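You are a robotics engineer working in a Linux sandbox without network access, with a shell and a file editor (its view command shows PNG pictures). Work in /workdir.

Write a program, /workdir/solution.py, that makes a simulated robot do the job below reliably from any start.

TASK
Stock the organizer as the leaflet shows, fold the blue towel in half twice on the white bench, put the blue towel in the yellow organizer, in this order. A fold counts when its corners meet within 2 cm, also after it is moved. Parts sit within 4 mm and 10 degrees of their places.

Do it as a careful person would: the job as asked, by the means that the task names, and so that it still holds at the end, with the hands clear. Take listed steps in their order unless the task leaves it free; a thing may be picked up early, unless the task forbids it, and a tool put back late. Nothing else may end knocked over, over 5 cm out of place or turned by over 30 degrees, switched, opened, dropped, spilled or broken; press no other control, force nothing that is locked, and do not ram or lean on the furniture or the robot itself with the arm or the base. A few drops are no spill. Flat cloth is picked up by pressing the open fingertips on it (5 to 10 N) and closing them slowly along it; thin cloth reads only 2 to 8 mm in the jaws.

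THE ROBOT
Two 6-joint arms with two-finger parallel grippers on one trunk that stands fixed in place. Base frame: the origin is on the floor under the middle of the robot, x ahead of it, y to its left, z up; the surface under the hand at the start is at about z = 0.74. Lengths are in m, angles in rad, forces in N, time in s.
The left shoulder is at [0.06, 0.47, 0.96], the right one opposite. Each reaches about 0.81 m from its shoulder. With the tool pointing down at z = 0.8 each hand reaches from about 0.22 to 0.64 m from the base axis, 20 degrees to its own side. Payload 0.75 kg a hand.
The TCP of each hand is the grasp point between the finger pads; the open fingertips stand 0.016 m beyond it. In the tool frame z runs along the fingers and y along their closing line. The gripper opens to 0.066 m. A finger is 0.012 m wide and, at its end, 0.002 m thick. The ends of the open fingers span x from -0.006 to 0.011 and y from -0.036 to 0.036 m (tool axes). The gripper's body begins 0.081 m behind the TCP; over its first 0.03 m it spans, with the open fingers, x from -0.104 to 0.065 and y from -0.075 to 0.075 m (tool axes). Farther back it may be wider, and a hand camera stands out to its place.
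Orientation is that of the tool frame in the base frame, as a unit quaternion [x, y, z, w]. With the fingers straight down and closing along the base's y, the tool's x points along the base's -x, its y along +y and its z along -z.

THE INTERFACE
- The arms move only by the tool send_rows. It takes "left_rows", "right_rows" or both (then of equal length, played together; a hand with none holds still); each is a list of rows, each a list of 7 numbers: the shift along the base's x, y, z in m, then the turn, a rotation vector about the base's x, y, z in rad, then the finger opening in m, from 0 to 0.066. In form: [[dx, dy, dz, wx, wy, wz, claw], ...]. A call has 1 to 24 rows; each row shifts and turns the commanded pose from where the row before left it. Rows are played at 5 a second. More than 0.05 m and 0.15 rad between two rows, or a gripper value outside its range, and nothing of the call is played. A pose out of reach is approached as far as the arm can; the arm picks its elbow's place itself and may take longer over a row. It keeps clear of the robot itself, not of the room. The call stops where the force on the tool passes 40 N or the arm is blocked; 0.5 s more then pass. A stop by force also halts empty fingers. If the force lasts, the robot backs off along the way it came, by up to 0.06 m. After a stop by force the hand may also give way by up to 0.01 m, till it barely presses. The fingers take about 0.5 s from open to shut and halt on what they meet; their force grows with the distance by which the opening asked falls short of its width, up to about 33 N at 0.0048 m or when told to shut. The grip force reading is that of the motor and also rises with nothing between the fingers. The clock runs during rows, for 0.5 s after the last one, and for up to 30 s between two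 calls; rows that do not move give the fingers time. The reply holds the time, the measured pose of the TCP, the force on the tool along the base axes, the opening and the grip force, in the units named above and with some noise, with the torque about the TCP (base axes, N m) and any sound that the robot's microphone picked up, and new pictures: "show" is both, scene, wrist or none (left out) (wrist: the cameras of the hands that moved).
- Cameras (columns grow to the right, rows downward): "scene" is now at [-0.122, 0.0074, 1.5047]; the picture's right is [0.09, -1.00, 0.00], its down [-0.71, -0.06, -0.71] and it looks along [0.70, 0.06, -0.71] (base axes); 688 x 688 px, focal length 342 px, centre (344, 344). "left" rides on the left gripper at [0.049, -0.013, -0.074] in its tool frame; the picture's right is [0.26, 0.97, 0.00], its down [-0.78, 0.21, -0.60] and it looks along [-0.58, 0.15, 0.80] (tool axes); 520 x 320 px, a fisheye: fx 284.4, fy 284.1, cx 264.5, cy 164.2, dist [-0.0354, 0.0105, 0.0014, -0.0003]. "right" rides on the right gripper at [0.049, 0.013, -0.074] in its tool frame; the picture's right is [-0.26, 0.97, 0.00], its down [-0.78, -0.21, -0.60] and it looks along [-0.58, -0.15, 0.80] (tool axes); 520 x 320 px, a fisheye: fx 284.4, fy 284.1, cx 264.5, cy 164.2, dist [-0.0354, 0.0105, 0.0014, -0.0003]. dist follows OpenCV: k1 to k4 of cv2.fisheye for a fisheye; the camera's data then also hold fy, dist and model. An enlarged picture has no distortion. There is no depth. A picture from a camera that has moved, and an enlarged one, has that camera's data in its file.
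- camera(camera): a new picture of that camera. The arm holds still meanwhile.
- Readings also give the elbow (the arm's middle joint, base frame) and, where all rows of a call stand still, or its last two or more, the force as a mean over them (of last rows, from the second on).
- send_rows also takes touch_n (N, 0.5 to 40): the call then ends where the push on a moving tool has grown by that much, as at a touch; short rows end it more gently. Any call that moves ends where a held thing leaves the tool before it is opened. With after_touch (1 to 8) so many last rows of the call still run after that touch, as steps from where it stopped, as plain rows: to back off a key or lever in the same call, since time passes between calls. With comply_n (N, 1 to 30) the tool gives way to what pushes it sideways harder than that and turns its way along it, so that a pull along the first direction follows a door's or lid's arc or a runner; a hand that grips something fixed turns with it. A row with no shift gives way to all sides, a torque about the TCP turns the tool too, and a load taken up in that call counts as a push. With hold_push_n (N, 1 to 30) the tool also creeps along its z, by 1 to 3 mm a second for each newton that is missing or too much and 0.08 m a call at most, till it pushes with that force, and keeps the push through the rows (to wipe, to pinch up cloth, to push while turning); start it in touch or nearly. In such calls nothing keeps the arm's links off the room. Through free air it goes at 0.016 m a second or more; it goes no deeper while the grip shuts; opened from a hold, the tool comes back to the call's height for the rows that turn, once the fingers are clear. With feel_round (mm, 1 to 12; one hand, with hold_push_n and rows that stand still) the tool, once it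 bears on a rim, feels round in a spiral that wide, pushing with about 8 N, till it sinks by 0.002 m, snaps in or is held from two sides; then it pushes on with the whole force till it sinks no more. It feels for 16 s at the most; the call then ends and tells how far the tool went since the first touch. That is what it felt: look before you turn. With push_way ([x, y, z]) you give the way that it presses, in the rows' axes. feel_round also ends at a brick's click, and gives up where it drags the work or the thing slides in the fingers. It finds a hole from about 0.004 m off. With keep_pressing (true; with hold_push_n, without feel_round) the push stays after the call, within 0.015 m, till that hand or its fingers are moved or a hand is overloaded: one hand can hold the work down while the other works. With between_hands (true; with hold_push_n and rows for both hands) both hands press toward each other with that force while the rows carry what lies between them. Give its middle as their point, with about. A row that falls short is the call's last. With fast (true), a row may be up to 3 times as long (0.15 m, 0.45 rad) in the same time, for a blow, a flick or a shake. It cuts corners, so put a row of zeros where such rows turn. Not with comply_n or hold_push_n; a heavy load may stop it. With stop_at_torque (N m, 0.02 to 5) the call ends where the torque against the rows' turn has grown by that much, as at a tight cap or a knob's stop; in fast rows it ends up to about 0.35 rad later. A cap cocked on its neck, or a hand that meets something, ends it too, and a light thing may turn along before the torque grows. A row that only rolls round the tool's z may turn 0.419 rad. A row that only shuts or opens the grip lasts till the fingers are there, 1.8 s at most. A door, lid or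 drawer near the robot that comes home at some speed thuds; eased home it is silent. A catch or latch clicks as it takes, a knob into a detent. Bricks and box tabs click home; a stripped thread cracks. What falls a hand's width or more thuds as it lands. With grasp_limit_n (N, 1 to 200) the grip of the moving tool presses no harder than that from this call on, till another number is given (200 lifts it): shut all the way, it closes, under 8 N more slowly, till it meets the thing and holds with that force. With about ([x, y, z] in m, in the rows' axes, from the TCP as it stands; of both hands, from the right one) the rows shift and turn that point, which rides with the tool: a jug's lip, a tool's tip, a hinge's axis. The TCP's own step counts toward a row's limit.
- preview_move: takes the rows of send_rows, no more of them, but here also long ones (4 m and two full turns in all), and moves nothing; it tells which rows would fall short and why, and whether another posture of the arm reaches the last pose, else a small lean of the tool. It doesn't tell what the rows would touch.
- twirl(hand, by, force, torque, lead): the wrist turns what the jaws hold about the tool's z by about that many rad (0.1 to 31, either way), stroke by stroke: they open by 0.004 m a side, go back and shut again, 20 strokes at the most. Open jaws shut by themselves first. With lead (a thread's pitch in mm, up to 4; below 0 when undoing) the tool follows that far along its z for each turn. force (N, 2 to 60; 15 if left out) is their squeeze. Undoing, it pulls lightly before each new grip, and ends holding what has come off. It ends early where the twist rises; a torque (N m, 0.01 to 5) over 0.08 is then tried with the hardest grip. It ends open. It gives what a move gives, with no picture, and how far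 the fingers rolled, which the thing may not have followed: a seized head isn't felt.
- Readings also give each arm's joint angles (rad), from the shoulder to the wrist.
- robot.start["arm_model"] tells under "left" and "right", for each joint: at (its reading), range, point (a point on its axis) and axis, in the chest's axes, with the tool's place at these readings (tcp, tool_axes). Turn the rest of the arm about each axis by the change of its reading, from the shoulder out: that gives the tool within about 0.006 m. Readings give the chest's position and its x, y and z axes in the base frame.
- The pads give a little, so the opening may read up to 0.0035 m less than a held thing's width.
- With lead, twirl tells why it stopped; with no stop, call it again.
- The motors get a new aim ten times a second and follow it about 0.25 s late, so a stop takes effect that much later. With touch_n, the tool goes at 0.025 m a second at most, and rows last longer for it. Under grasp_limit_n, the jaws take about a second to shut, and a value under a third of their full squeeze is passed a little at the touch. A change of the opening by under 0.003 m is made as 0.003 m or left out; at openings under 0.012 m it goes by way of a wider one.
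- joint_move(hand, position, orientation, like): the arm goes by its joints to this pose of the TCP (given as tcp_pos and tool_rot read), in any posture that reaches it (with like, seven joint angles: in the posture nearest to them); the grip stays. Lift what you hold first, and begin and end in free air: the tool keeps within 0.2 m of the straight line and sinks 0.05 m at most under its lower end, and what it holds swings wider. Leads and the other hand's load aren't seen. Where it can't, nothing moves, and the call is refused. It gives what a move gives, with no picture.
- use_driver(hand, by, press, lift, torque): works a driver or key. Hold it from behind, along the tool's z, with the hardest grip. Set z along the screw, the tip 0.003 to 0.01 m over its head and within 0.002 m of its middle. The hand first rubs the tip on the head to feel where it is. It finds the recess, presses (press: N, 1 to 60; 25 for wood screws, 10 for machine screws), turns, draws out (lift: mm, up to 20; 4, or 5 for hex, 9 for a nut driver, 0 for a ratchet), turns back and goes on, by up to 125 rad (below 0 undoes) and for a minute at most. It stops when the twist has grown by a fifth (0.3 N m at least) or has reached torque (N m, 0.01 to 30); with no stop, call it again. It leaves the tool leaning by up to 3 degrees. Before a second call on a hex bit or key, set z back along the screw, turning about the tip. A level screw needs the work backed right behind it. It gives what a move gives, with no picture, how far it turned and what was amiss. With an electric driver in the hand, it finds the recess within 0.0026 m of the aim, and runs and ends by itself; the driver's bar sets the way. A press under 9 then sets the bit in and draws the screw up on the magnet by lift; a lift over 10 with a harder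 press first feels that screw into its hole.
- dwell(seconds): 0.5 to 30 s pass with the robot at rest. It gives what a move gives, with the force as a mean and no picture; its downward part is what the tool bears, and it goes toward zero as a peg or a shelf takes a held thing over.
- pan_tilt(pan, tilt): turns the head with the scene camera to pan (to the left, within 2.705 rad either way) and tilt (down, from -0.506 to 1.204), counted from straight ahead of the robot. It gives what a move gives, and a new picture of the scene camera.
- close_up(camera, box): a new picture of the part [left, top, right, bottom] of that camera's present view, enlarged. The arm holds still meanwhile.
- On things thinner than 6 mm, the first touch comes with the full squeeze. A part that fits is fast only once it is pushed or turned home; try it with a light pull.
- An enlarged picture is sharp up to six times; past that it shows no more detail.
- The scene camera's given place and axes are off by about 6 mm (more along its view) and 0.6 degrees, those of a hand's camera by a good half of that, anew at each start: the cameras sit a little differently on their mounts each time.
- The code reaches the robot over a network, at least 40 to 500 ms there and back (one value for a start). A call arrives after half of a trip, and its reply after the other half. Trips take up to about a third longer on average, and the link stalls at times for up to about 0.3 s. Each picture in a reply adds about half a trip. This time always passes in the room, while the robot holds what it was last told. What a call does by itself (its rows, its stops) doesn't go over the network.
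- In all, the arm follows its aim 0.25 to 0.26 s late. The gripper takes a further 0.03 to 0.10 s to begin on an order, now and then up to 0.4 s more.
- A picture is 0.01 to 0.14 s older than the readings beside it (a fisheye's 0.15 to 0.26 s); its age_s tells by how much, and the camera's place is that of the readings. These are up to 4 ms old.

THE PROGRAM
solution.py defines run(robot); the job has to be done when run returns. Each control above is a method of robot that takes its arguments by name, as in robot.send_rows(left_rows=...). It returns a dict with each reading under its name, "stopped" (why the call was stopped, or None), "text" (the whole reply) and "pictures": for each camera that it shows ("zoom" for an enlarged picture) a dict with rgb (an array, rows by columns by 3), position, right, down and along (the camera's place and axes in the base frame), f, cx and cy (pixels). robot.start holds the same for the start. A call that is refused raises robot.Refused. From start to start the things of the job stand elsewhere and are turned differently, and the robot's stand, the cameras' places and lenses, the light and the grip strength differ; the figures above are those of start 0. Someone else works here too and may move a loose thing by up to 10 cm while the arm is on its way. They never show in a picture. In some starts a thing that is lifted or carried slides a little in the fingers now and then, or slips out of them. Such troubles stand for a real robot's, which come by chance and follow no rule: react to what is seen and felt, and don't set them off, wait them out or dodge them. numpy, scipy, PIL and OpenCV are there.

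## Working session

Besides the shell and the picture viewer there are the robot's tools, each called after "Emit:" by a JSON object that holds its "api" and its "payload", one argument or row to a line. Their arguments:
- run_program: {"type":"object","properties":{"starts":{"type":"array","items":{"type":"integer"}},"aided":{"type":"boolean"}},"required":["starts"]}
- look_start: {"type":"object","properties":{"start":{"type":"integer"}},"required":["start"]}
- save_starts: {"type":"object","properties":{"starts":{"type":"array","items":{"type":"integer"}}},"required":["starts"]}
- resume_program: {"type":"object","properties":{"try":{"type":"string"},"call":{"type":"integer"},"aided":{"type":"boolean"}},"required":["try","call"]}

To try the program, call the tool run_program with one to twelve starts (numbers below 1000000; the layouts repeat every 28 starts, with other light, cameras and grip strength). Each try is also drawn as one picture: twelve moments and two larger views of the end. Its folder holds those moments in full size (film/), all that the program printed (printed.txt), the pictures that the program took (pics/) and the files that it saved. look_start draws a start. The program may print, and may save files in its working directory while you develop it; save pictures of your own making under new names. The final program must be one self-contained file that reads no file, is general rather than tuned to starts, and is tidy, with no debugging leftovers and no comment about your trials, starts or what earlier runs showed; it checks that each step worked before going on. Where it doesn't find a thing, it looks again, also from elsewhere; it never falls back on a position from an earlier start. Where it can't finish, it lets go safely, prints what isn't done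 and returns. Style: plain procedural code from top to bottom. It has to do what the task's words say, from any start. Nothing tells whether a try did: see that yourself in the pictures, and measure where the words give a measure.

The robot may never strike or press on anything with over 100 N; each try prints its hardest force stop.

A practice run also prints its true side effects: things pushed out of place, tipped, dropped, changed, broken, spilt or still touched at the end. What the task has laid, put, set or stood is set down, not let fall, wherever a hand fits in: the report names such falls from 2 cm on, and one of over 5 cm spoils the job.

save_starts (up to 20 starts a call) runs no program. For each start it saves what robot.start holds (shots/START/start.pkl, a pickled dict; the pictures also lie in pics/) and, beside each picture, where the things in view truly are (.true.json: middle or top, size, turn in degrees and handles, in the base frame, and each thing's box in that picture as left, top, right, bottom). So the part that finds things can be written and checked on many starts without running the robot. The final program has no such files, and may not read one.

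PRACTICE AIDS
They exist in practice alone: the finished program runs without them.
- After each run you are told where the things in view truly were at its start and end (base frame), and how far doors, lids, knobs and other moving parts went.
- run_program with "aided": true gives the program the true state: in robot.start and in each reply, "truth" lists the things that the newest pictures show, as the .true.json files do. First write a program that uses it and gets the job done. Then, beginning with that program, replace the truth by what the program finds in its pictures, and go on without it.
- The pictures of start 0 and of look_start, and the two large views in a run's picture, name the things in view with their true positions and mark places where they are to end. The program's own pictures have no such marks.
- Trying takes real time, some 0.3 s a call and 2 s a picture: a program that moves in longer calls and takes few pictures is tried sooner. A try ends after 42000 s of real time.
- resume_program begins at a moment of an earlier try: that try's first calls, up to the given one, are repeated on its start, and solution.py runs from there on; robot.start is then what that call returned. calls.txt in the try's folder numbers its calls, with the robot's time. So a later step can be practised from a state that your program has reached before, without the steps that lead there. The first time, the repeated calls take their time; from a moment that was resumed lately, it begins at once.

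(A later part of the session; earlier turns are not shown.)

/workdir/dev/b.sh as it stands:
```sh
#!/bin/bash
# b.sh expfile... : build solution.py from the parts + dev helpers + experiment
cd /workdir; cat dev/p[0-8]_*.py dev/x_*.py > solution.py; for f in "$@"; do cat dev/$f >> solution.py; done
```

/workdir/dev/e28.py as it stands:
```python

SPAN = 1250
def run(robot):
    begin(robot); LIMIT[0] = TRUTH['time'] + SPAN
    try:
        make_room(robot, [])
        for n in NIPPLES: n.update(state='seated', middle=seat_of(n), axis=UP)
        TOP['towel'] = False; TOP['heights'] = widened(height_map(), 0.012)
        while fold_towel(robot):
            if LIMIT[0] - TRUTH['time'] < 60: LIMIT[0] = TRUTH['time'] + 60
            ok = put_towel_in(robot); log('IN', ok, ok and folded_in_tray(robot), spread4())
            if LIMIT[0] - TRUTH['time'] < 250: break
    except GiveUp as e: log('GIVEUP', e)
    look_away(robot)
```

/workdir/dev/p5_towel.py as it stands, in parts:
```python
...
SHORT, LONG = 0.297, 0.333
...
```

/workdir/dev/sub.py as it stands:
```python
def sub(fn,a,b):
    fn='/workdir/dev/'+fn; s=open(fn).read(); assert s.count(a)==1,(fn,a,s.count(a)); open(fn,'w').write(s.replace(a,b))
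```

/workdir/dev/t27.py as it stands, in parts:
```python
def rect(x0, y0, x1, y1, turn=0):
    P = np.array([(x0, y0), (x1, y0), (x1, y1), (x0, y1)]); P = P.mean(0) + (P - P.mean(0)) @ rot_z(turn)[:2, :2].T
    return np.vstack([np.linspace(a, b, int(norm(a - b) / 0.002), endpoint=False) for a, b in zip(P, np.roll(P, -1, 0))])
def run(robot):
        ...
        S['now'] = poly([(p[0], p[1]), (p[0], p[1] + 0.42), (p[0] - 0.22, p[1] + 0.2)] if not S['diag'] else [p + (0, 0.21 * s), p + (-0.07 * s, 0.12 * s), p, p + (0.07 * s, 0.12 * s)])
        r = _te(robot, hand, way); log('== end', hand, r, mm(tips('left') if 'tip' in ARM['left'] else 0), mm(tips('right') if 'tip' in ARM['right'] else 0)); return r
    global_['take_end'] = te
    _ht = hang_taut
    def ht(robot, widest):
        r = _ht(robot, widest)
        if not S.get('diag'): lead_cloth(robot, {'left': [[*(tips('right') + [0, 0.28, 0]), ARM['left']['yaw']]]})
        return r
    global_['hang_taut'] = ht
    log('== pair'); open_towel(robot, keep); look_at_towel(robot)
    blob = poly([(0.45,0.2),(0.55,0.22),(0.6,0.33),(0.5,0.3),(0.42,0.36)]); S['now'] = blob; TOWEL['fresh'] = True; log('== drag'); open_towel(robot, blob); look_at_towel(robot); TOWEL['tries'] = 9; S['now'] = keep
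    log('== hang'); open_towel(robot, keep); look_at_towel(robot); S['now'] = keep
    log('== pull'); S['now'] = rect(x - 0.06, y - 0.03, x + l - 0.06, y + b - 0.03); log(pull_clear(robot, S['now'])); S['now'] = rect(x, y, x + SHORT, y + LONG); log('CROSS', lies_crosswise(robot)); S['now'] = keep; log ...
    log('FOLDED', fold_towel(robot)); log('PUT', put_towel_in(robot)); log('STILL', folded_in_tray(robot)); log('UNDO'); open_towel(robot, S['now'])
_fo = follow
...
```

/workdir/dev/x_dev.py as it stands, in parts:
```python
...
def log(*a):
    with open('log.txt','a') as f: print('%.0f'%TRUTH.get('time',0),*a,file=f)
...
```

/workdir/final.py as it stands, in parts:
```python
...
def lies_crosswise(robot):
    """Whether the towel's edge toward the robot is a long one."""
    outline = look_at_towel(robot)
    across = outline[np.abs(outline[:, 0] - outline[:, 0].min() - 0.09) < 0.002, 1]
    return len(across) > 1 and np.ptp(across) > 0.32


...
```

```bash
cd /workdir; sed -n 760,1000p dev/p5_towel.py; cat dev/p6_fold.py
```

```text
    return twists


def hang_taut(robot, widest, twists):
    """Lifts the towel by both hands and parts them till it holds them back. Tells whether they still hold it."""
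    def part(step):
        before = span()
        lead_cloth(robot, {'left': [[*(tips('left') + [0, step, 0]), ARM['left']['yaw']]]}, 0.008)
        log('     part', mm(span()), mm(span() - before))
        return span() - before

    (near, right), width, gains = fold_corner(), np.clip(span() - 0.01, 0.2, 0.29), [0.015]
    level = max(BENCH + 0.08, *(tips(hand)[2] for hand in ARM))
    if (lead_cloth(robot, {hand: [[*tips(hand)[:2], level, ARM[hand]['yaw']]] for hand in ARM})
            and lead_edge(robot, [(near, 0.33)], width, right + 0.012 + width / 2, 0.04, twists)):
        while span() < widest and np.mean(gains[-2:]) > 0.0122:
            gains.append(part(0.015))
        part(-0.006)
    log('   taut', mm(span()), [ARM[hand]['width'] for hand in ARM], *[nearest_true(tips(hand)) for hand in ARM])
    log('   twists', ''.join(h[0] + '-+'[t[1] > 0] for h, t in twists.items()) or '.', [round(float(ARM[h]['yaw']), 1) for h in ARM])
    wide(robot, 'taut')
    return all(map(holds_cloth, ARM))


def near_edge(y):
    return (TOP['edges'][0] - TOP['inward'][0, 1] * y) / TOP['inward'][0, 0]


def gap_in_front():
    """Whether cloth can hang down between the robot and the bench."""
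    return near_edge(0.15) > 0.228


def lay_over_edge(robot, hang, width, y, beyond, pitch=0, twists=None):
    """Lowers the end of what hangs so long from the hands in front of the bench, if there is a gap, and draws it onto the bench
    till the hands are so far beyond its edge. So it comes to lie smooth, with nothing tucked under. With the left fingers
    pitched back, the layers between them bend less and stay even. Tells whether both hands still hold it."""
    edge = max(near_edge(y), 0.25)
    x, rest = (max(edge - 0.055, 0.215), hang - 0.06) if gap_in_front() else (0.24, hang + 0.01)
    end = min(edge + beyond, 0.045 + np.sqrt(0.73 ** 2 - (y - width / 2 + 0.47) ** 2))
    lead_edge(robot, [(x + 0.04, max(hang + 0.005, rest)), (x - 0.005, max(hang + 0.005, rest))], width, y)
    if pitch:
        lead_cloth(robot, {'left': [[*tips('left'), ARM['left']['yaw'], ARM['left']['lean'], pitch]]})
    note(robot.dwell(seconds=0.6))
    lead_edge(robot, [(x, rest)], width, y, 0.02)
    TOWEL['middle'], run_out = np.array([end - hang / 2, y]), rest if gap_in_front() else max(rest, end - edge - 0.04)
    return lead_edge(robot, [(edge + 0.25 * rest, 0.82 * rest), (min(edge + 0.68 * run_out, end - 0.06), 0.45 * rest + 0.01),
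                             (min(edge + run_out, end - 0.04), 0.035), (end - 0.025, 0.016), (end, 0.01)], width, y, 0.025, twists)


def lay_corners(robot, hands):
    """Lets go of the far corners of the towel."""
    for hand in hands:
        ARM[hand]['inner'] = abs(ARM[hand]['inner']) * np.sign(heading(ARM[hand]['yaw'] + np.pi / 2) @ [-1, -SIDE[hand]])
    smooth_out(robot, hands)


def holders(robot):
    """The hands that hold the towel. One that has lost it opens and rises."""
    for hand in ARM:
        if 'tip' in ARM[hand] and not holds_cloth(hand):
            let_go(robot, [hand])
    return list(filter(holds_cloth, ARM))


def laid_size(robot):
    """How broad the towel lies near its free end, and how long between the hands."""
    outline = look_at_towel(robot)
    across = outline[np.abs(outline[:, 0] - outline[:, 0].min() - 0.09) < 0.002, 1]
    along = outline[np.abs(outline[:, 1] - (tips('left') + tips('right'))[1] / 2) < 0.03, 0]
    snap('laid %.0f' % (1e3 * np.ptp(across) if len(across) else 0))
    return [np.ptp(points) if len(points) else 0 for points in (across, along)]


def lay_by_edge(robot, newly):
    """Lays the towel out by the edge between the hands, of which those named have newly taken hold. Returns its size as it lies."""
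    twists = hanging_twists(newly)
    if hang_taut(robot, 0.312, twists):
        lying = {hand: (0.7 * SIDE[hand], 0) for hand in twists}
        if lay_over_edge(robot, LONG - 0.01, span(), fold_corner()[1] + 0.012 + span() / 2, LONG + 0.012, twists=lying):
            return laid_size(robot)
    return 0, 0


def lay_by_diagonal(robot):
    """Lays the towel out as a triangle, if the hands hold opposite corners. Tells whether it did."""
    return (hang_taut(robot, 0.38, {}) and span() > 0.328
            and lay_over_edge(robot, 0.25, span(), fold_corner()[1] + 0.012 + span() / 2, 0.29))


def take_next_corner(robot):
    """Changes the left hand over to the corner that comes nearest on the right."""
    lay_corners(robot, ['left'])
    take_end(robot, 'left', heading(-2.5))


def spread_towel(robot):
    """Goes from any hold on the towel to the two corners of a short edge, and lays it out with them far from the robot.
    Held by one point, its lowest corner is the opposite one. Laid out by these two or by a long edge, the corner
    that comes nearest on the right shares a short edge with that in the right hand."""
    newly, opposite, turned = list(ARM), False, False
    for _ in range(10):
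        hands = holders(robot)
        if not hands:
            return
        TOWEL.update(loose=None, missed=[], drags=[], fresh=False)
        if len(hands) == 1:
            newly, opposite = [other_hand(hands[0])], True
            if not take_lowest(robot, newly[0]):
                break
        elif opposite:
            if lay_by_diagonal(robot):
                take_next_corner(robot)
            elif len(holders(robot)) == 2:
                let_go(robot, [other_hand(newly[0])], 0.05)
            newly, opposite = ['left'], False
        else:
            breadth, length = lay_by_edge(robot, newly)
            if min(breadth, length) > 0.228:
                if turned or (length < 0.255 if breadth > 0.318 else min(breadth, length) > 0.28):
                    return lay_corners(robot, list(ARM))
                take_next_corner(robot)
                newly, turned = ['left'], True
            elif len(newly) == 2 and span() > 0.3:
                opposite = True
            elif len(holders(robot)) == 2:
                lay_corners(robot, ['right'])
    hands = holders(robot)
    if hands:
        lead_cloth(robot, {hand: [[*(fold_corner() + [0.16, 0.2 + 0.14 * SIDE[hand]]), BENCH + 0.02, ARM[hand]['yaw'], 0]] for hand in hands})
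        smooth_out(robot, hands)


def pull_clear(robot, outline):
    """Draws a towel that hangs over the bench's near edge or lies close to the organizer into the free. Tells whether it did."""
    middle, gap = centre_of(outline), organizer_gap(outline).min()
    aside, hanging = 0.06 - max(gap, 0.01) if gap < 0.035 else 0, np.sum(outline[:, 0] < TOP['edges'][0] + 0.012) > 12
    ahead = min(room_at(outline[outline[:, 0] > middle[0]] + [0.07, aside]).min() + 0.06, 0.07, LONG + 0.035 - np.ptp(outline[:, 0]))
    way = np.array([ahead * (ahead > 0.02 and hanging), aside])
    return way.any() and any(shove(robot, place, place + way, 0) for place in (middle + 0.08 * unit(way), middle))


# ---------------------------------------------------------------- folding the towel

# By the number of layers: how far from its sides the towel is pinched, and how far the hands part again as it hangs.
INSET, TAUT = {1: 0.016, 2: 0.02}, {1: 0.01, 2: 0.003}


def lies_as(outline, length, breadth):
    """The corners of the towel, if it lies flat, so long ahead and so broad across. Else None."""
    corners, missing, crooked = fit_sides(outline)
    log('   fit', length, breadth, corners is not None and (mm(side_lengths(corners)), mm(missing), mm(crooked), mm(corners[0])))
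    flat = crooked < 0.008 and missing.max() < 0.016
    return corners if flat and np.abs(side_lengths(corners) - [breadth, length, breadth, length] - 0.003).max() < 0.0135 else None


def folded_once(robot):
    """The corners of the towel, if it lies folded in half with its ends meeting at the near side. Else None."""
    corners = lies_as(look_at_towel(robot), LONG / 2, SHORT)
    return corners if corners is not None and all(norm(spread_at(robot, corners, k)) < 0.015 for k in (0, 3)) else None


def folded_twice(robot):
    """Whether the towel lies folded in four with its corners meeting at the near left. Halves that lie askew widen the near side."""
    corners = lies_as(look_at_towel(robot), SHORT / 2, LONG / 2)
    if corners is None:
        return False
    near, _, far, _ = side_lengths(corners)
    return norm(np.maximum(spread_at(robot, corners, 3), [near - far - 0.005, 0])) < 0.0175


def side_grip(hand, point, along, opening, lean=0):
    """A hand's pinch on this point near the towel's side. Or None."""
    for yaw in bearing(-SIDE[hand] * along) + SIDE[hand] * np.array([0, 0.15, 0.3]):
        pose = level_tips(hand, at(point, CLOTH + 0.001), yaw, lean, 0.95)
        if pose is not None:
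            return {'pose': pose, 'yaw': yaw, 'lean': np.arcsin(pose[1][:2, 2] @ heading(yaw)), 'opening': opening, 'drift': (0, 0)}
    return None


def flat_half(outline):
    """The middles of the towel's long sides, if it is spread lengthwise and its near or far half lies flat. Else None."""
    corners = sorted(outline_corners(outline), key=lambda corner: corner['point'][0])
    for pair in ({'right': right, 'left': left} for right in corners for left in corners if left is not right):
        inward = frame_of(pair)[1] * np.sign(frame_of(pair)[1] @ (centre_of(outline) - pair['right']['point']))
        within = LONG / 2 + 0.02 - (outline - pair['right']['point']) @ inward
        if (abs(turn_for(pair)) > 0.5 or abs(edge_length(pair) - SHORT + 0.002) > 0.012 or within.min() > 0.1 - LONG / 2
                or area_of(outline) < (0.78 if inward[0] > 0 else 0.96) * SHORT * LONG):
            continue
        half = outline[within > 0]
        found, missing, crooked = fit_sides(np.vstack([half, half + 2 * within[within > 0, None] * inward]))
        ends = [0, 3] if inward[0] > 0 else [1, 2]
        log('   half', ends, mm(edge_length(pair)), crooked < 1 and (mm(missing[ends]), mm(crooked)), mm(np.ptp(within)))
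        if crooked < 0.0075 and missing[ends].max() < 0.02:
            for hand, point in zip(('right', 'left'), found[ends]):
                side = outline[np.argmin(norm(outline - point - LONG / 2 * inward))]
                pair[hand] = {'point': point + (LONG / 2 + 0.002) * unit(side - point)}
            return pair
    return None


def middle_grips(pair, layers):
    """Both hands' pinches on the line between two points of the towel's sides, leaning apart as much as they need. Or None."""
    (along, ahead), best = frame_of(pair), (0.014, None)
    nearer = {'left': 0.001, 'right': 0.001 if layers == 1 else -0.003}
    for leans in ([(0, 0)], [(0.25, 0.6), (0.25, 0.72), (0.35, 0.72)])[layers - 1]:
        grips = {hand: side_grip(hand, pair[hand]['point'] - SIDE[hand] * INSET[layers] * along - nearer[hand] * ahead, along, 0.05, lean)
                 for hand, lean in zip(('left', 'right'), leans)}
        gap = hands_gap(grips['left']['pose'], grips['right']['pose']) if all(grips.values()) else 0
        if best[0] < min(gap - 0.002, 0.018):
            best = (gap, grips)
    return best[1]


def fold_across(robot, pair, layers):
    """Lifts the towel by the line between the middles of its sides and lays both halves down with their ends toward the robot.
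    Tells whether it did."""
    along, grips = frame_of(pair)[0], middle_grips(pair, layers)
    for hand, camera in hover(robot, grips).items():
        beyond = edge_in(camera, pair[hand]['point'], bearing(SIDE[hand] * along), CLOTH + 0.002 * (hand == 'right' and layers == 2))
        shift, (position, axes) = np.clip(beyond or 0, -0.006, 0.012) * SIDE[hand] * along, grips[hand]['pose']
        pair[hand]['point'], grips[hand]['pose'] = pair[hand]['point'] + shift, (position + at(shift, 0), axes)
    if layers == 2: log('  first', gathers(True))  #dev
    if layers == 1:
        gather(robot, grips, 12)
    elif gather_twofold(robot, 'left', grips['left'], 17):
        gather_twofold(robot, 'right', grips['right'], 19)
    if not all(map(holds_cloth, ARM)):
        let_go(robot, [hand for hand in ARM if 'tip' in ARM[hand]], 0.05)
        return False
    if layers == 2: log('  gathered', gathers())  #dev
    log('   middle', layers, *[mm(tips(hand) - at(pair[hand]['point'], BENCH)) for hand in ARM], [round(float(ARM[hand]['lean']), 2) for hand in ARM], mm(span()), mm(edge_length(pair)), [ARM[hand]['width'] for hand in ARM])
    peek(robot, 'pinched%d' % layers, at_=at((pair['left']['point'] + pair['right']['point']) / 2, CLOTH), half=0.2)  #dev
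    return lay_by_crease(robot, pair, (LONG if layers == 1 else SHORT) / 2 - 0.005, layers)


def lay_by_crease(robot, pair, hang, layers):
    """Lifts the towel, which the hands hold on the crease between two points, and lays it down with its ends toward the robot.
    Tells whether they held it to the end."""
    along, breadth = frame_of(pair)[0], edge_length(pair)
    width = breadth - 2 * INSET[layers] + TAUT[layers]
    beyond = hang + (0.03 if gap_in_front() else 0.14)
    ends = {hand: tips(hand)[:2] + SIDE[hand] * along * (width - span()) / 2 for hand in ARM}
    if not (lead_cloth(robot, {hand: [[*ends[hand], BENCH + z, bearing(-SIDE[hand] * along)] for z in (0.04, hang + 0.015)] for hand in ARM}, 0.025)
            and lay_over_edge(robot, hang, width, fold_corner()[1] + breadth / 2, beyond, 0.45 * (layers - 1))):
        spread_towel(robot)
        return False
    log('LAID', layers, '-', spread4() if layers == 2 else mm(pair_gap()), true_gaps(), mm(span()), mm(width))
    peek(robot, 'landed%d' % layers, at_=at(TOWEL['middle'], CLOTH), half=0.2)
    open_along(robot, np.array([1, 0]))
    leave_cloth(robot, list(ARM))
    TOWEL['loose'] = np.pi if layers == 1 else 3 * np.pi / 4
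    return True


def open_along(robot, way):
    """Opens both hands while they go on a little way, which leaves the cloth lying."""
    send(robot, {hand: [(share * at(0.012 * way, 0.004), DOWN) for share in (0, 0.2, 0.6, 1, 1)] for hand in ARM},
         {hand: [0.012, 0.035, 0.05, 0.06] for hand in ARM})


def curling(hand, point, inward, side, bite, roll, lean=0):
    """The grip on an edge: the finger on one side rests on the towel, the other comes up to it along the bench. Or None."""
    yaw, opening = wrap(bearing(inward) - side * np.pi / 2), bite + 0.014
    pose = level_tips(hand, at(point + (bite - opening / 2) * inward, CLOTH + 0.001), yaw, lean, 0.95)
    return pose and {'pose': rolled(pose, yaw, side * roll), 'yaw': yaw, 'lean': np.arcsin(pose[1][:2, 2] @ heading(yaw)), 'opening': opening,
                     'drift': opening / 2 * inward}


def side_middles(corners):
    return {'right': {'point': corners[:2].mean(0)}, 'left': {'point': corners[2:].mean(0)}}


def fold_again(robot, corners):
    """Turns the folded towel so that its open side faces left, and folds it across. Tells whether it did."""
    axis = bearing(corners[3] + corners[2] - corners[0] - corners[1])
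    for _ in range(4):
        if abs(axis) < 0.3 and middle_grips(side_middles(corners), 2) is not None:
            return fold_across(robot, side_middles(corners), 2)
        if not wheel(robot, corners.mean(0), axis, 0.1, fold_corner() + [SHORT / 2 - 0.03, LONG / 4 - 0.005], -axis - 0.03):
            break
        corners, TOWEL['loose'] = lies_as(look_at_towel(robot), SHORT, LONG / 2), np.pi / 2
        snap('turned'); log('  TURNED', true_gaps(), corners is not None)
        if corners is None:
            break
        axis = bearing(corners[1] + corners[2] - corners[0] - corners[3])
    return False


def open_towel(robot, outline):
    """Does one thing toward laying the towel flat: pulls it into the free, drags it by a corner, or spreads it from two corners or from one point."""
    (score, pair), share = best_pair(outline), area_of(outline) / (SHORT * LONG)
    if share > 0.6 and score < 0.5 and TOWEL['pulls'] < 2 and pull_clear(robot, outline):
        snap('pull %.2f' % score)
        TOWEL['pulls'] += 1
        return
    TOWEL['tries'] += 1
    folded, hopeful = TOWEL['loose'] is not None, TOWEL['tries'] < 7
    enough = 0.2 if folded else max(0.28 * 0.75 ** len(TOWEL['drags']) * np.interp(share, [0.55, 0.8], [1, 0.4]), 0.1)
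    drag = plan_drag(outline) if hopeful and score < enough and TOWEL['fresh'] and len(TOWEL['drags']) < 4 else None
    if drag is not None:
        snap('drag %.2f' % score, [(drag['corner']['point'], drag['end'])])
        return drag_towel(robot, drag)
    take, TOWEL['pulls'] = take_top_corner if folded else take_corner, 0
    if hopeful and score > enough:
        snap('pair %.2f' % score, [(pair['right']['point'], pair['left']['point'])])
        if take(robot, 'right', pair['right'], turn_for(pair)) and not take(robot, 'left', corner_again(robot, pair['left']), turn_for(pair)):
            return smooth_out(robot, ['right'])
    else:
        snap('hang %.2f' % score)
        TOWEL['tries'] = 0
        take_anywhere(robot, outline, take)
    spread_towel(robot)


def fold_towel(robot):
    """Opens the towel and folds it twice, till the folds come out right. Tells whether they did."""
    failed = 0
    while TOWEL['steps'] < 70:
        TOWEL['steps'] += 1
        outline = look_at_towel(robot)
        log('LOOK', 'area %.2f' % (area_of(outline) / (SHORT * LONG)))
        pair = flat_half(outline)
        if pair is None or middle_grips(pair, 1) is None or failed > 1:
            failed = 0
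            open_towel(robot, outline)
            continue
        snap('fold')
        if not fold_across(robot, pair, 1):
            failed += 1
            if failed == 1:
                pull_clear(robot, look_at_towel(robot))
            continue
        corners = folded_once(robot)
        TOWEL['tries'] = TOWEL['tries'] + 2 if corners is None else 0
        snap('F1'); log('FOLD1', true_gaps(), corners is not None)
        if corners is not None and fold_again(robot, corners):
            good = folded_twice(robot)
            snap('F2'); log('FOLD2', spread4(), true_gaps(), good)
            if good:
                return True
    return False


# ---------------------------------------------------------------- putting the towel away

TRAY, HALF_TRAY = np.array([0.055, 0]), np.array([0.106, 0.123])


def tray_entry():
    """The heading over the tray's nearest free wall, and how far that wall is from the tray's middle."""
    walls = ((-np.pi / 2, HALF_TRAY[1]), (np.pi, HALF_TRAY[0]), (np.pi / 2, HALF_TRAY[1]))
    return min(((wrap(ORGANIZER['pose'][2] + way), half) for way, half in walls), key=lambda wall: abs(wall[0] + np.pi / 2))


def turn_to(robot, outline, front, goal, place):
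    """Shoves the folded towel to a place, with the side that faces the heading front toward the heading goal.
    Returns its outline and that side's heading."""
    for _ in range(3):
        middle, _, _, angle = box_of(outline)
        front += wrap(4 * (angle - front)) / 4
        turn = wrap(goal - front)
        if abs(turn) < 0.22 and norm(place - middle) < 0.035:
            break
        if not any(shove(robot, middle, middle + share * (place - middle), turn) for share in (1, 0.7, 0.4, 0)):
            shove(robot, middle, place, 0)
            turn = 0
        outline, front = look_at_towel(robot), front + turn
        log('  TURNED', true_gaps(), box_of(outline))
    return outline, front + wrap(4 * (box_of(outline)[3] - front)) / 4


def crease_grip(point, front, bite=0.02, roll=0.2):
    return curling('right', point, -heading(front), 1, bite, roll)


def take_crease(robot, outline, front, bite, roll):
    """Takes the folded towel by the very edge of the crease that faces this heading. Tells whether it holds it."""
    middle, way = box_of(outline)[0], heading(front)
    point = middle + ((outline - middle) @ way)[np.abs(cross(way, outline - middle)) < 0.01].max() * way
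    grip = crease_grip(point, front, bite, roll)
    beyond = grip and edge_in(hover(robot, {'right': grip})['right'], point, front, CLOTH + 0.005)
    log('   crease', beyond, bite, roll)
    grip = None if beyond is None else crease_grip(point + beyond * way, front, bite, roll)
    return grip is not None and close_on_cloth(robot, {'right': grip}, 8, 0.006, 0.002)


def draw_into_tray(robot, depth):
    """Draws the held towel, which is so deep, over the wall into the tray and lets go."""
    (entry, half), tray = tray_entry(), on_organizer(TRAY + [0.012, 0], 0)[:2]
    peek(robot, 'T1', ['right'])
    end = min(depth / 2 - 0.02, half - 0.05)
    stations = ((-half - 0.027, 0.8), (-0.05, 0.8), (end, 0.78), (end, FLOOR + 0.014))
    lead_cloth(robot, {'right': [[*tips('right')[:2], 0.785, ARM['right']['yaw']]]
                       + [[*(tray + along * heading(entry)), z, entry + np.pi / 2] for along, z in stations]}, 0.012)
    peek(robot, 'T3', ['right'])
    let_go(robot, ['right'], 0.036)
    TOWEL.update(middle=tray, loose=entry + 3 * np.pi / 4)


def beyond_tray(outline):
    """How far the outline reaches over the tray's walls."""
    return (np.abs(in_organizer(outline) - TRAY) - HALF_TRAY).max()


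def put_towel_in(robot):
    """Puts the folded towel, whose last crease faces ahead, in the tray. Tells whether it lies within the walls."""
    front, outline = 0, look_at_towel(robot)
    for bite, roll in ((0.02, 0.2), (0.024, 0.12), (0.028, 0.06), (0.028, 0.02)) * 2:
        (entry, half), tray, middle = tray_entry(), on_organizer(TRAY, 0)[:2], box_of(outline)[0]
        if beyond_tray(outline) < 0.018:
            return True
        if beyond_tray(middle[None]) < -0.03:
            shove(robot, middle, tray, 0, FLOOR + 0.002)
        else:
            if organizer_gap(outline).min() > -0.02:
                place = tray - (half + 0.125) * heading(entry)
                while crease_grip(place + 0.11 * heading(entry) + [0.02, 0.02], entry) is None and place[0] > 0.4:
                    place = place - [0.01, 0]
                outline, front = turn_to(robot, outline, front, entry, place)
                snap('staged')
                TOWEL['loose'] = front + 3 * np.pi / 4
            front += wrap(4 * (box_of(outline)[3] - front)) / 4
            if take_crease(robot, outline, front, bite, roll):
                draw_into_tray(robot, np.ptp(outline @ heading(front)))
        outline = look_at_towel(robot)
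        snap('T', mid=(0.52, -0.15)); log('PUT', true_gaps(), box_of(outline), mm(beyond_tray(outline)))
    return beyond_tray(outline) < 0.018


def folded_in_tray(robot):
    """Whether the towel's corners still meet."""
    outline = look_at_towel(robot)
    corners = fit_sides(outline)[0]
    if corners is None or not 0.85 < 4 * area_of(outline) / (SHORT * LONG) < 1.2:
        return False
    return norm(spread_at(robot, corners, np.argmax(corners @ heading(TOWEL['loose'])), FLOOR + 0.002)) < 0.0175
```

```bash
cd /workdir; cat dev/p7_main.py; wc -l dev/p*.py
```

```text
# ---------------------------------------------------------------- the job

def get_ready(robot):
    """Calibrates, learns the bench's colour and finds its edges. Returns the right hand's views of it."""
    cameras = calibrate(robot)
    follow(robot, {hand: line(hand, tcp(hand), (tcp(hand)[0] + 0.1 * UP, tool(0)), 0.045) for hand in ARM})
    follow(robot, {hand: line(hand, tcp(hand), parked(hand), 0.045) for hand in ARM})
    WHITE.update(scene=white_of(SCENE['bench']), left=white_of(cameras['left']), right=white_of(cameras['right']))
    find_bench([read_view(camera, 'scene') for camera in SCENE['bench']])
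    fingers = cv2.dilate(ARM['right']['fingers'].astype(np.uint8), np.ones((5, 5)))
    return [read_view(camera, 'right', fingers) for camera in cameras['right']]


def map_obstacles(robot):
    """Notes where the organizer stands now, and what the hands have to keep clear of while they handle the towel."""
    find_organizer_again(robot, ORGANIZER['pose'][:2])
    TOP['towel'] = False
    TOP['heights'] = widened(height_map(), 0.012)


def stow_towel(robot):
    """Folds the towel and puts it in the tray, and once more if it comes apart on the way. Tells whether it lies there folded."""
    map_obstacles(robot)
    while fold_towel(robot):
        map_obstacles(robot)
        inside = put_towel_in(robot)
        good = inside and folded_in_tray(robot)
        log('IN', inside, good, spread4())
        if good:
            return True
    return False


def let_go_safely(robot):
    """Lowers what the hands hold till it is borne, opens them and raises them."""
    for hand, arm in ARM.items():
        if arm['grip'] == 0 and arm['width'] > 0.0008:
            position, axes = tcp(hand)
            move(robot, hand, at(position, min(position[2], WALL + TIP)), axes, 0.02, touch_n=12)
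        if arm['grip'] < OPEN:
            hold_still(robot, hand, [min(arm['width'] + 0.015, OPEN)] * 2)
        if tcp(hand)[0][2] < BENCH + 0.15:
            lift(robot, hand, 0.1, 0.02)
        arm.pop('tip', None)
    for nipple in in_state('held'):
        nipple['state'] = 'lost'


def persevere(robot, step, *arguments):
    """Carries out a step, and after a trouble lets go and begins it anew. Returns its result, or None."""
    for _ in range(3):
        try:
            return step(robot, *arguments)
        except (GiveUp, robot.Refused, ValueError, IndexError) as trouble:
            print(f'Trouble in {step.__name__}: {trouble}')
            log('TROUBLE', __import__('traceback').format_exc())
            let_go_safely(robot)
    return None


def last_look(robot):
    """Takes the hands clear and sees whether the nipples still stand in their holes."""
    check_nipples(robot, look_over_bench(robot))


def run(robot):
    note(robot.start)
    stowed, in_place, way_back = False, True, []
    hand_views = persevere(robot, get_ready)
    if hand_views is not None:
        persevere(robot, stock_organizer, hand_views)
    if 'pose' in ORGANIZER:
        log('STOCKED', len(in_state('seated'))); log_truth()
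        persevere(robot, make_room, way_back)
        stowed = persevere(robot, stow_towel)
        in_place = persevere(robot, slide_back, way_back)
        persevere(robot, last_look)
    undone = [f'the {nipple["name"]} is not in its hole' for nipple in NIPPLES if nipple['state'] != 'seated']
    undone += ['the towel does not lie folded in the organizer'] * (not stowed)
    undone += ['the organizer is not back in its place'] * (not in_place)
    print('Not done: ' + '; '.join(undone) + '.' if undone else 'Done.')
     7 dev/p0_head.py
   468 dev/p1_core.py
   414 dev/p2_see.py
   577 dev/p3_stock.py
   126 dev/p4_slide.py
   899 dev/p5_towel.py
   297 dev/p6_fold.py
    83 dev/p7_main.py
    16 dev/pg.py
     8 dev/pm.py
    22 dev/pr.py
  2917 total
```

```bash
cd /workdir/dev; python3 - <<'E'
from sub import sub
sub('t27.py', "    def ht(robot, widest):\n        r = _ht(robot, widest)", "    def ht(robot, widest, twists):\n        r = _ht(robot, widest, twists)")
sub('t27.py', "log('CROSS', lies_crosswise(robot)); S['now'] = keep; log('CROSS', lies_crosswise(robot))", "S['now'] = keep")
sub('t27.py', "    global_['hang_taut'] = ht\n", "    global_['hang_taut'] = ht\n    _ls = laid_size\n    def ls(robot):\n        S['now'] = rect(x, y, x + LONG - 0.03, y + SHORT); r = _ls(robot); log('== size', r); return r\n    global_['laid_size'] = ls\n")
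E
cd ..; dev/b.sh t27.py; for e in 0.245 0.345 0.195; do E=$e S=0 W=0.004 timeout 170 python3 dev/mock.py 0 2>&1 | tail -3; echo E=$e; grep -c . /tmp/mock/999_start0/log.txt; grep -E "==|OUT OF|PATHGAP|twists|FOLDED|PUT|STILL|WHEEL" /tmp/mock/999_start0/log.txt | cut -c1-150 | head -50; done
```

```text
mock ok: calls 267 sim s 461 pics 37
E=0.245
189
6 == pair
34    twists l-r+ [1.6, 1.6]
44 == size [np.float64(0.297), np.float64(0.303)]
56 == drag
81 == hang
100 == end right [0.359  0.1752] [359, 385, 803] [0]
121 == end right [0.3583 0.0943] [358, 304, 819] [368, 113, 775]
140    twists . [-0.8, 0.2]
169 == end left [0.3178 0.2208] [335, 215, 765] [538, 21, 738]
178    twists l+ [-1.6, -0.6]
187 == size [np.float64(0.297), np.float64(0.303)]
199 == pull
213 == fold 1
264 WHEEL True
268 == fold 2
318 FOLDED True
346 == draw_into_tray
362 PUT  (array([ 0.565, -0.235]), 0.16999998688697815, 0.15000000596046448, np.float64(3.141592653589793)) [-9]
362 PUT True
362 STILL True
392 == end left [0.3616 0.1269] [370, 112, 771] [362, -83, 953]
406    twists . [0.0, 0.8]
435 == end left [0.3182 0.221 ] [335, 215, 765] [538, 21, 750]
444    twists l+ [-1.6, -0.0]
454 == size [np.float64(0.297), np.float64(0.303)]
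mock ok: calls 270 sim s 469 pics 37
E=0.345
193
6 == pair
34    twists l+r+ [-1.6, 1.6]
44 == size [np.float64(0.297), np.float64(0.303)]
47     OUT OF REACH right [ 0.6261 -0.0237  0.7457  0.8652  0.      0.    ]
47     OUT OF REACH right [ 0.6309 -0.0278  0.7454  0.8652  0.      0.    ]
47     OUT OF REACH right [ 0.6356 -0.0318  0.745   0.8652  0.      0.    ]
47     OUT OF REACH right [ 0.6359 -0.032   0.739   0.8652  0.      0.    ]
56 == drag
81 == hang
100 == end right [0.4456 0.1321] [446, 342, 789] [0]
121 == end right [0.4427 0.052 ] [443, 262, 814] [453, 70, 775]
140    twists . [-0.8, 0.2]
169 == end left [0.4017 0.1814] [420, 176, 770] [622, -19, 756]
178    twists l+ [-1.6, -0.6]
188 == size [np.float64(0.297), np.float64(0.303)]
191     OUT OF REACH right [ 0.6124 -0.0307  0.739  -0.605   0.      0.    ]
201 == pull
215 == fold 1
266 WHEEL True
272 == fold 2
322 FOLDED True
351 == draw_into_tray
367 PUT  (array([ 0.565, -0.235]), 0.16999998688697815, 0.15000000596046448, np.float64(3.141592653589793)) [-9]
367 PUT True
367 STILL True
396 == end left [0.4476 0.0855] [456, 70, 777] [448, -124, 939]
412    twists . [0.0, 0.8]
441 == end left [0.4011 0.1805] [419, 175, 770] [621, -19, 752]
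450    twists l+ [-1.6, -0.0]
460 == size [np.float64(0.297), np.float64(0.303)]
mock ok: calls 258 sim s 441 pics 36
E=0.195
186
6 == pair
34    twists l-r+ [1.6, 1.6]
44 == size [np.float64(0.297), np.float64(0.303)]
55 == drag
81 == hang
100 == end right [0.359  0.1752] [359, 385, 803] [0]
120 == end right [0.3583 0.0943] [358, 304, 819] [368, 113, 775]
139    twists . [-0.8, 0.2]
166 == end left [0.3186 0.2231] [336, 218, 765] [539, 23, 729]
175    twists l+ [-1.6, -0.6]
185 == size [np.float64(0.297), np.float64(0.303)]
197 == pull
197 == fold 1
247 WHEEL True
252 == fold 2
301 FOLDED True
329 == draw_into_tray
346 PUT  (array([ 0.565, -0.235]), 0.16999998688697815, 0.15000000596046448, np.float64(3.141592653589793)) [-9]
346 PUT True
346 STILL True
375 == end left [0.3616 0.1269] [370, 112, 771] [362, -83, 953]
390    twists . [0.0, 0.8]
417 == end left [0.3186 0.2227] [336, 217, 765] [539, 23, 729]
425    twists l+ [-1.6, -0.0]
434 == size [np.float64(0.297), np.float64(0.303)]
```

```bash
cd /workdir; dev/b.sh e28.py
```

```text
(no output)
```

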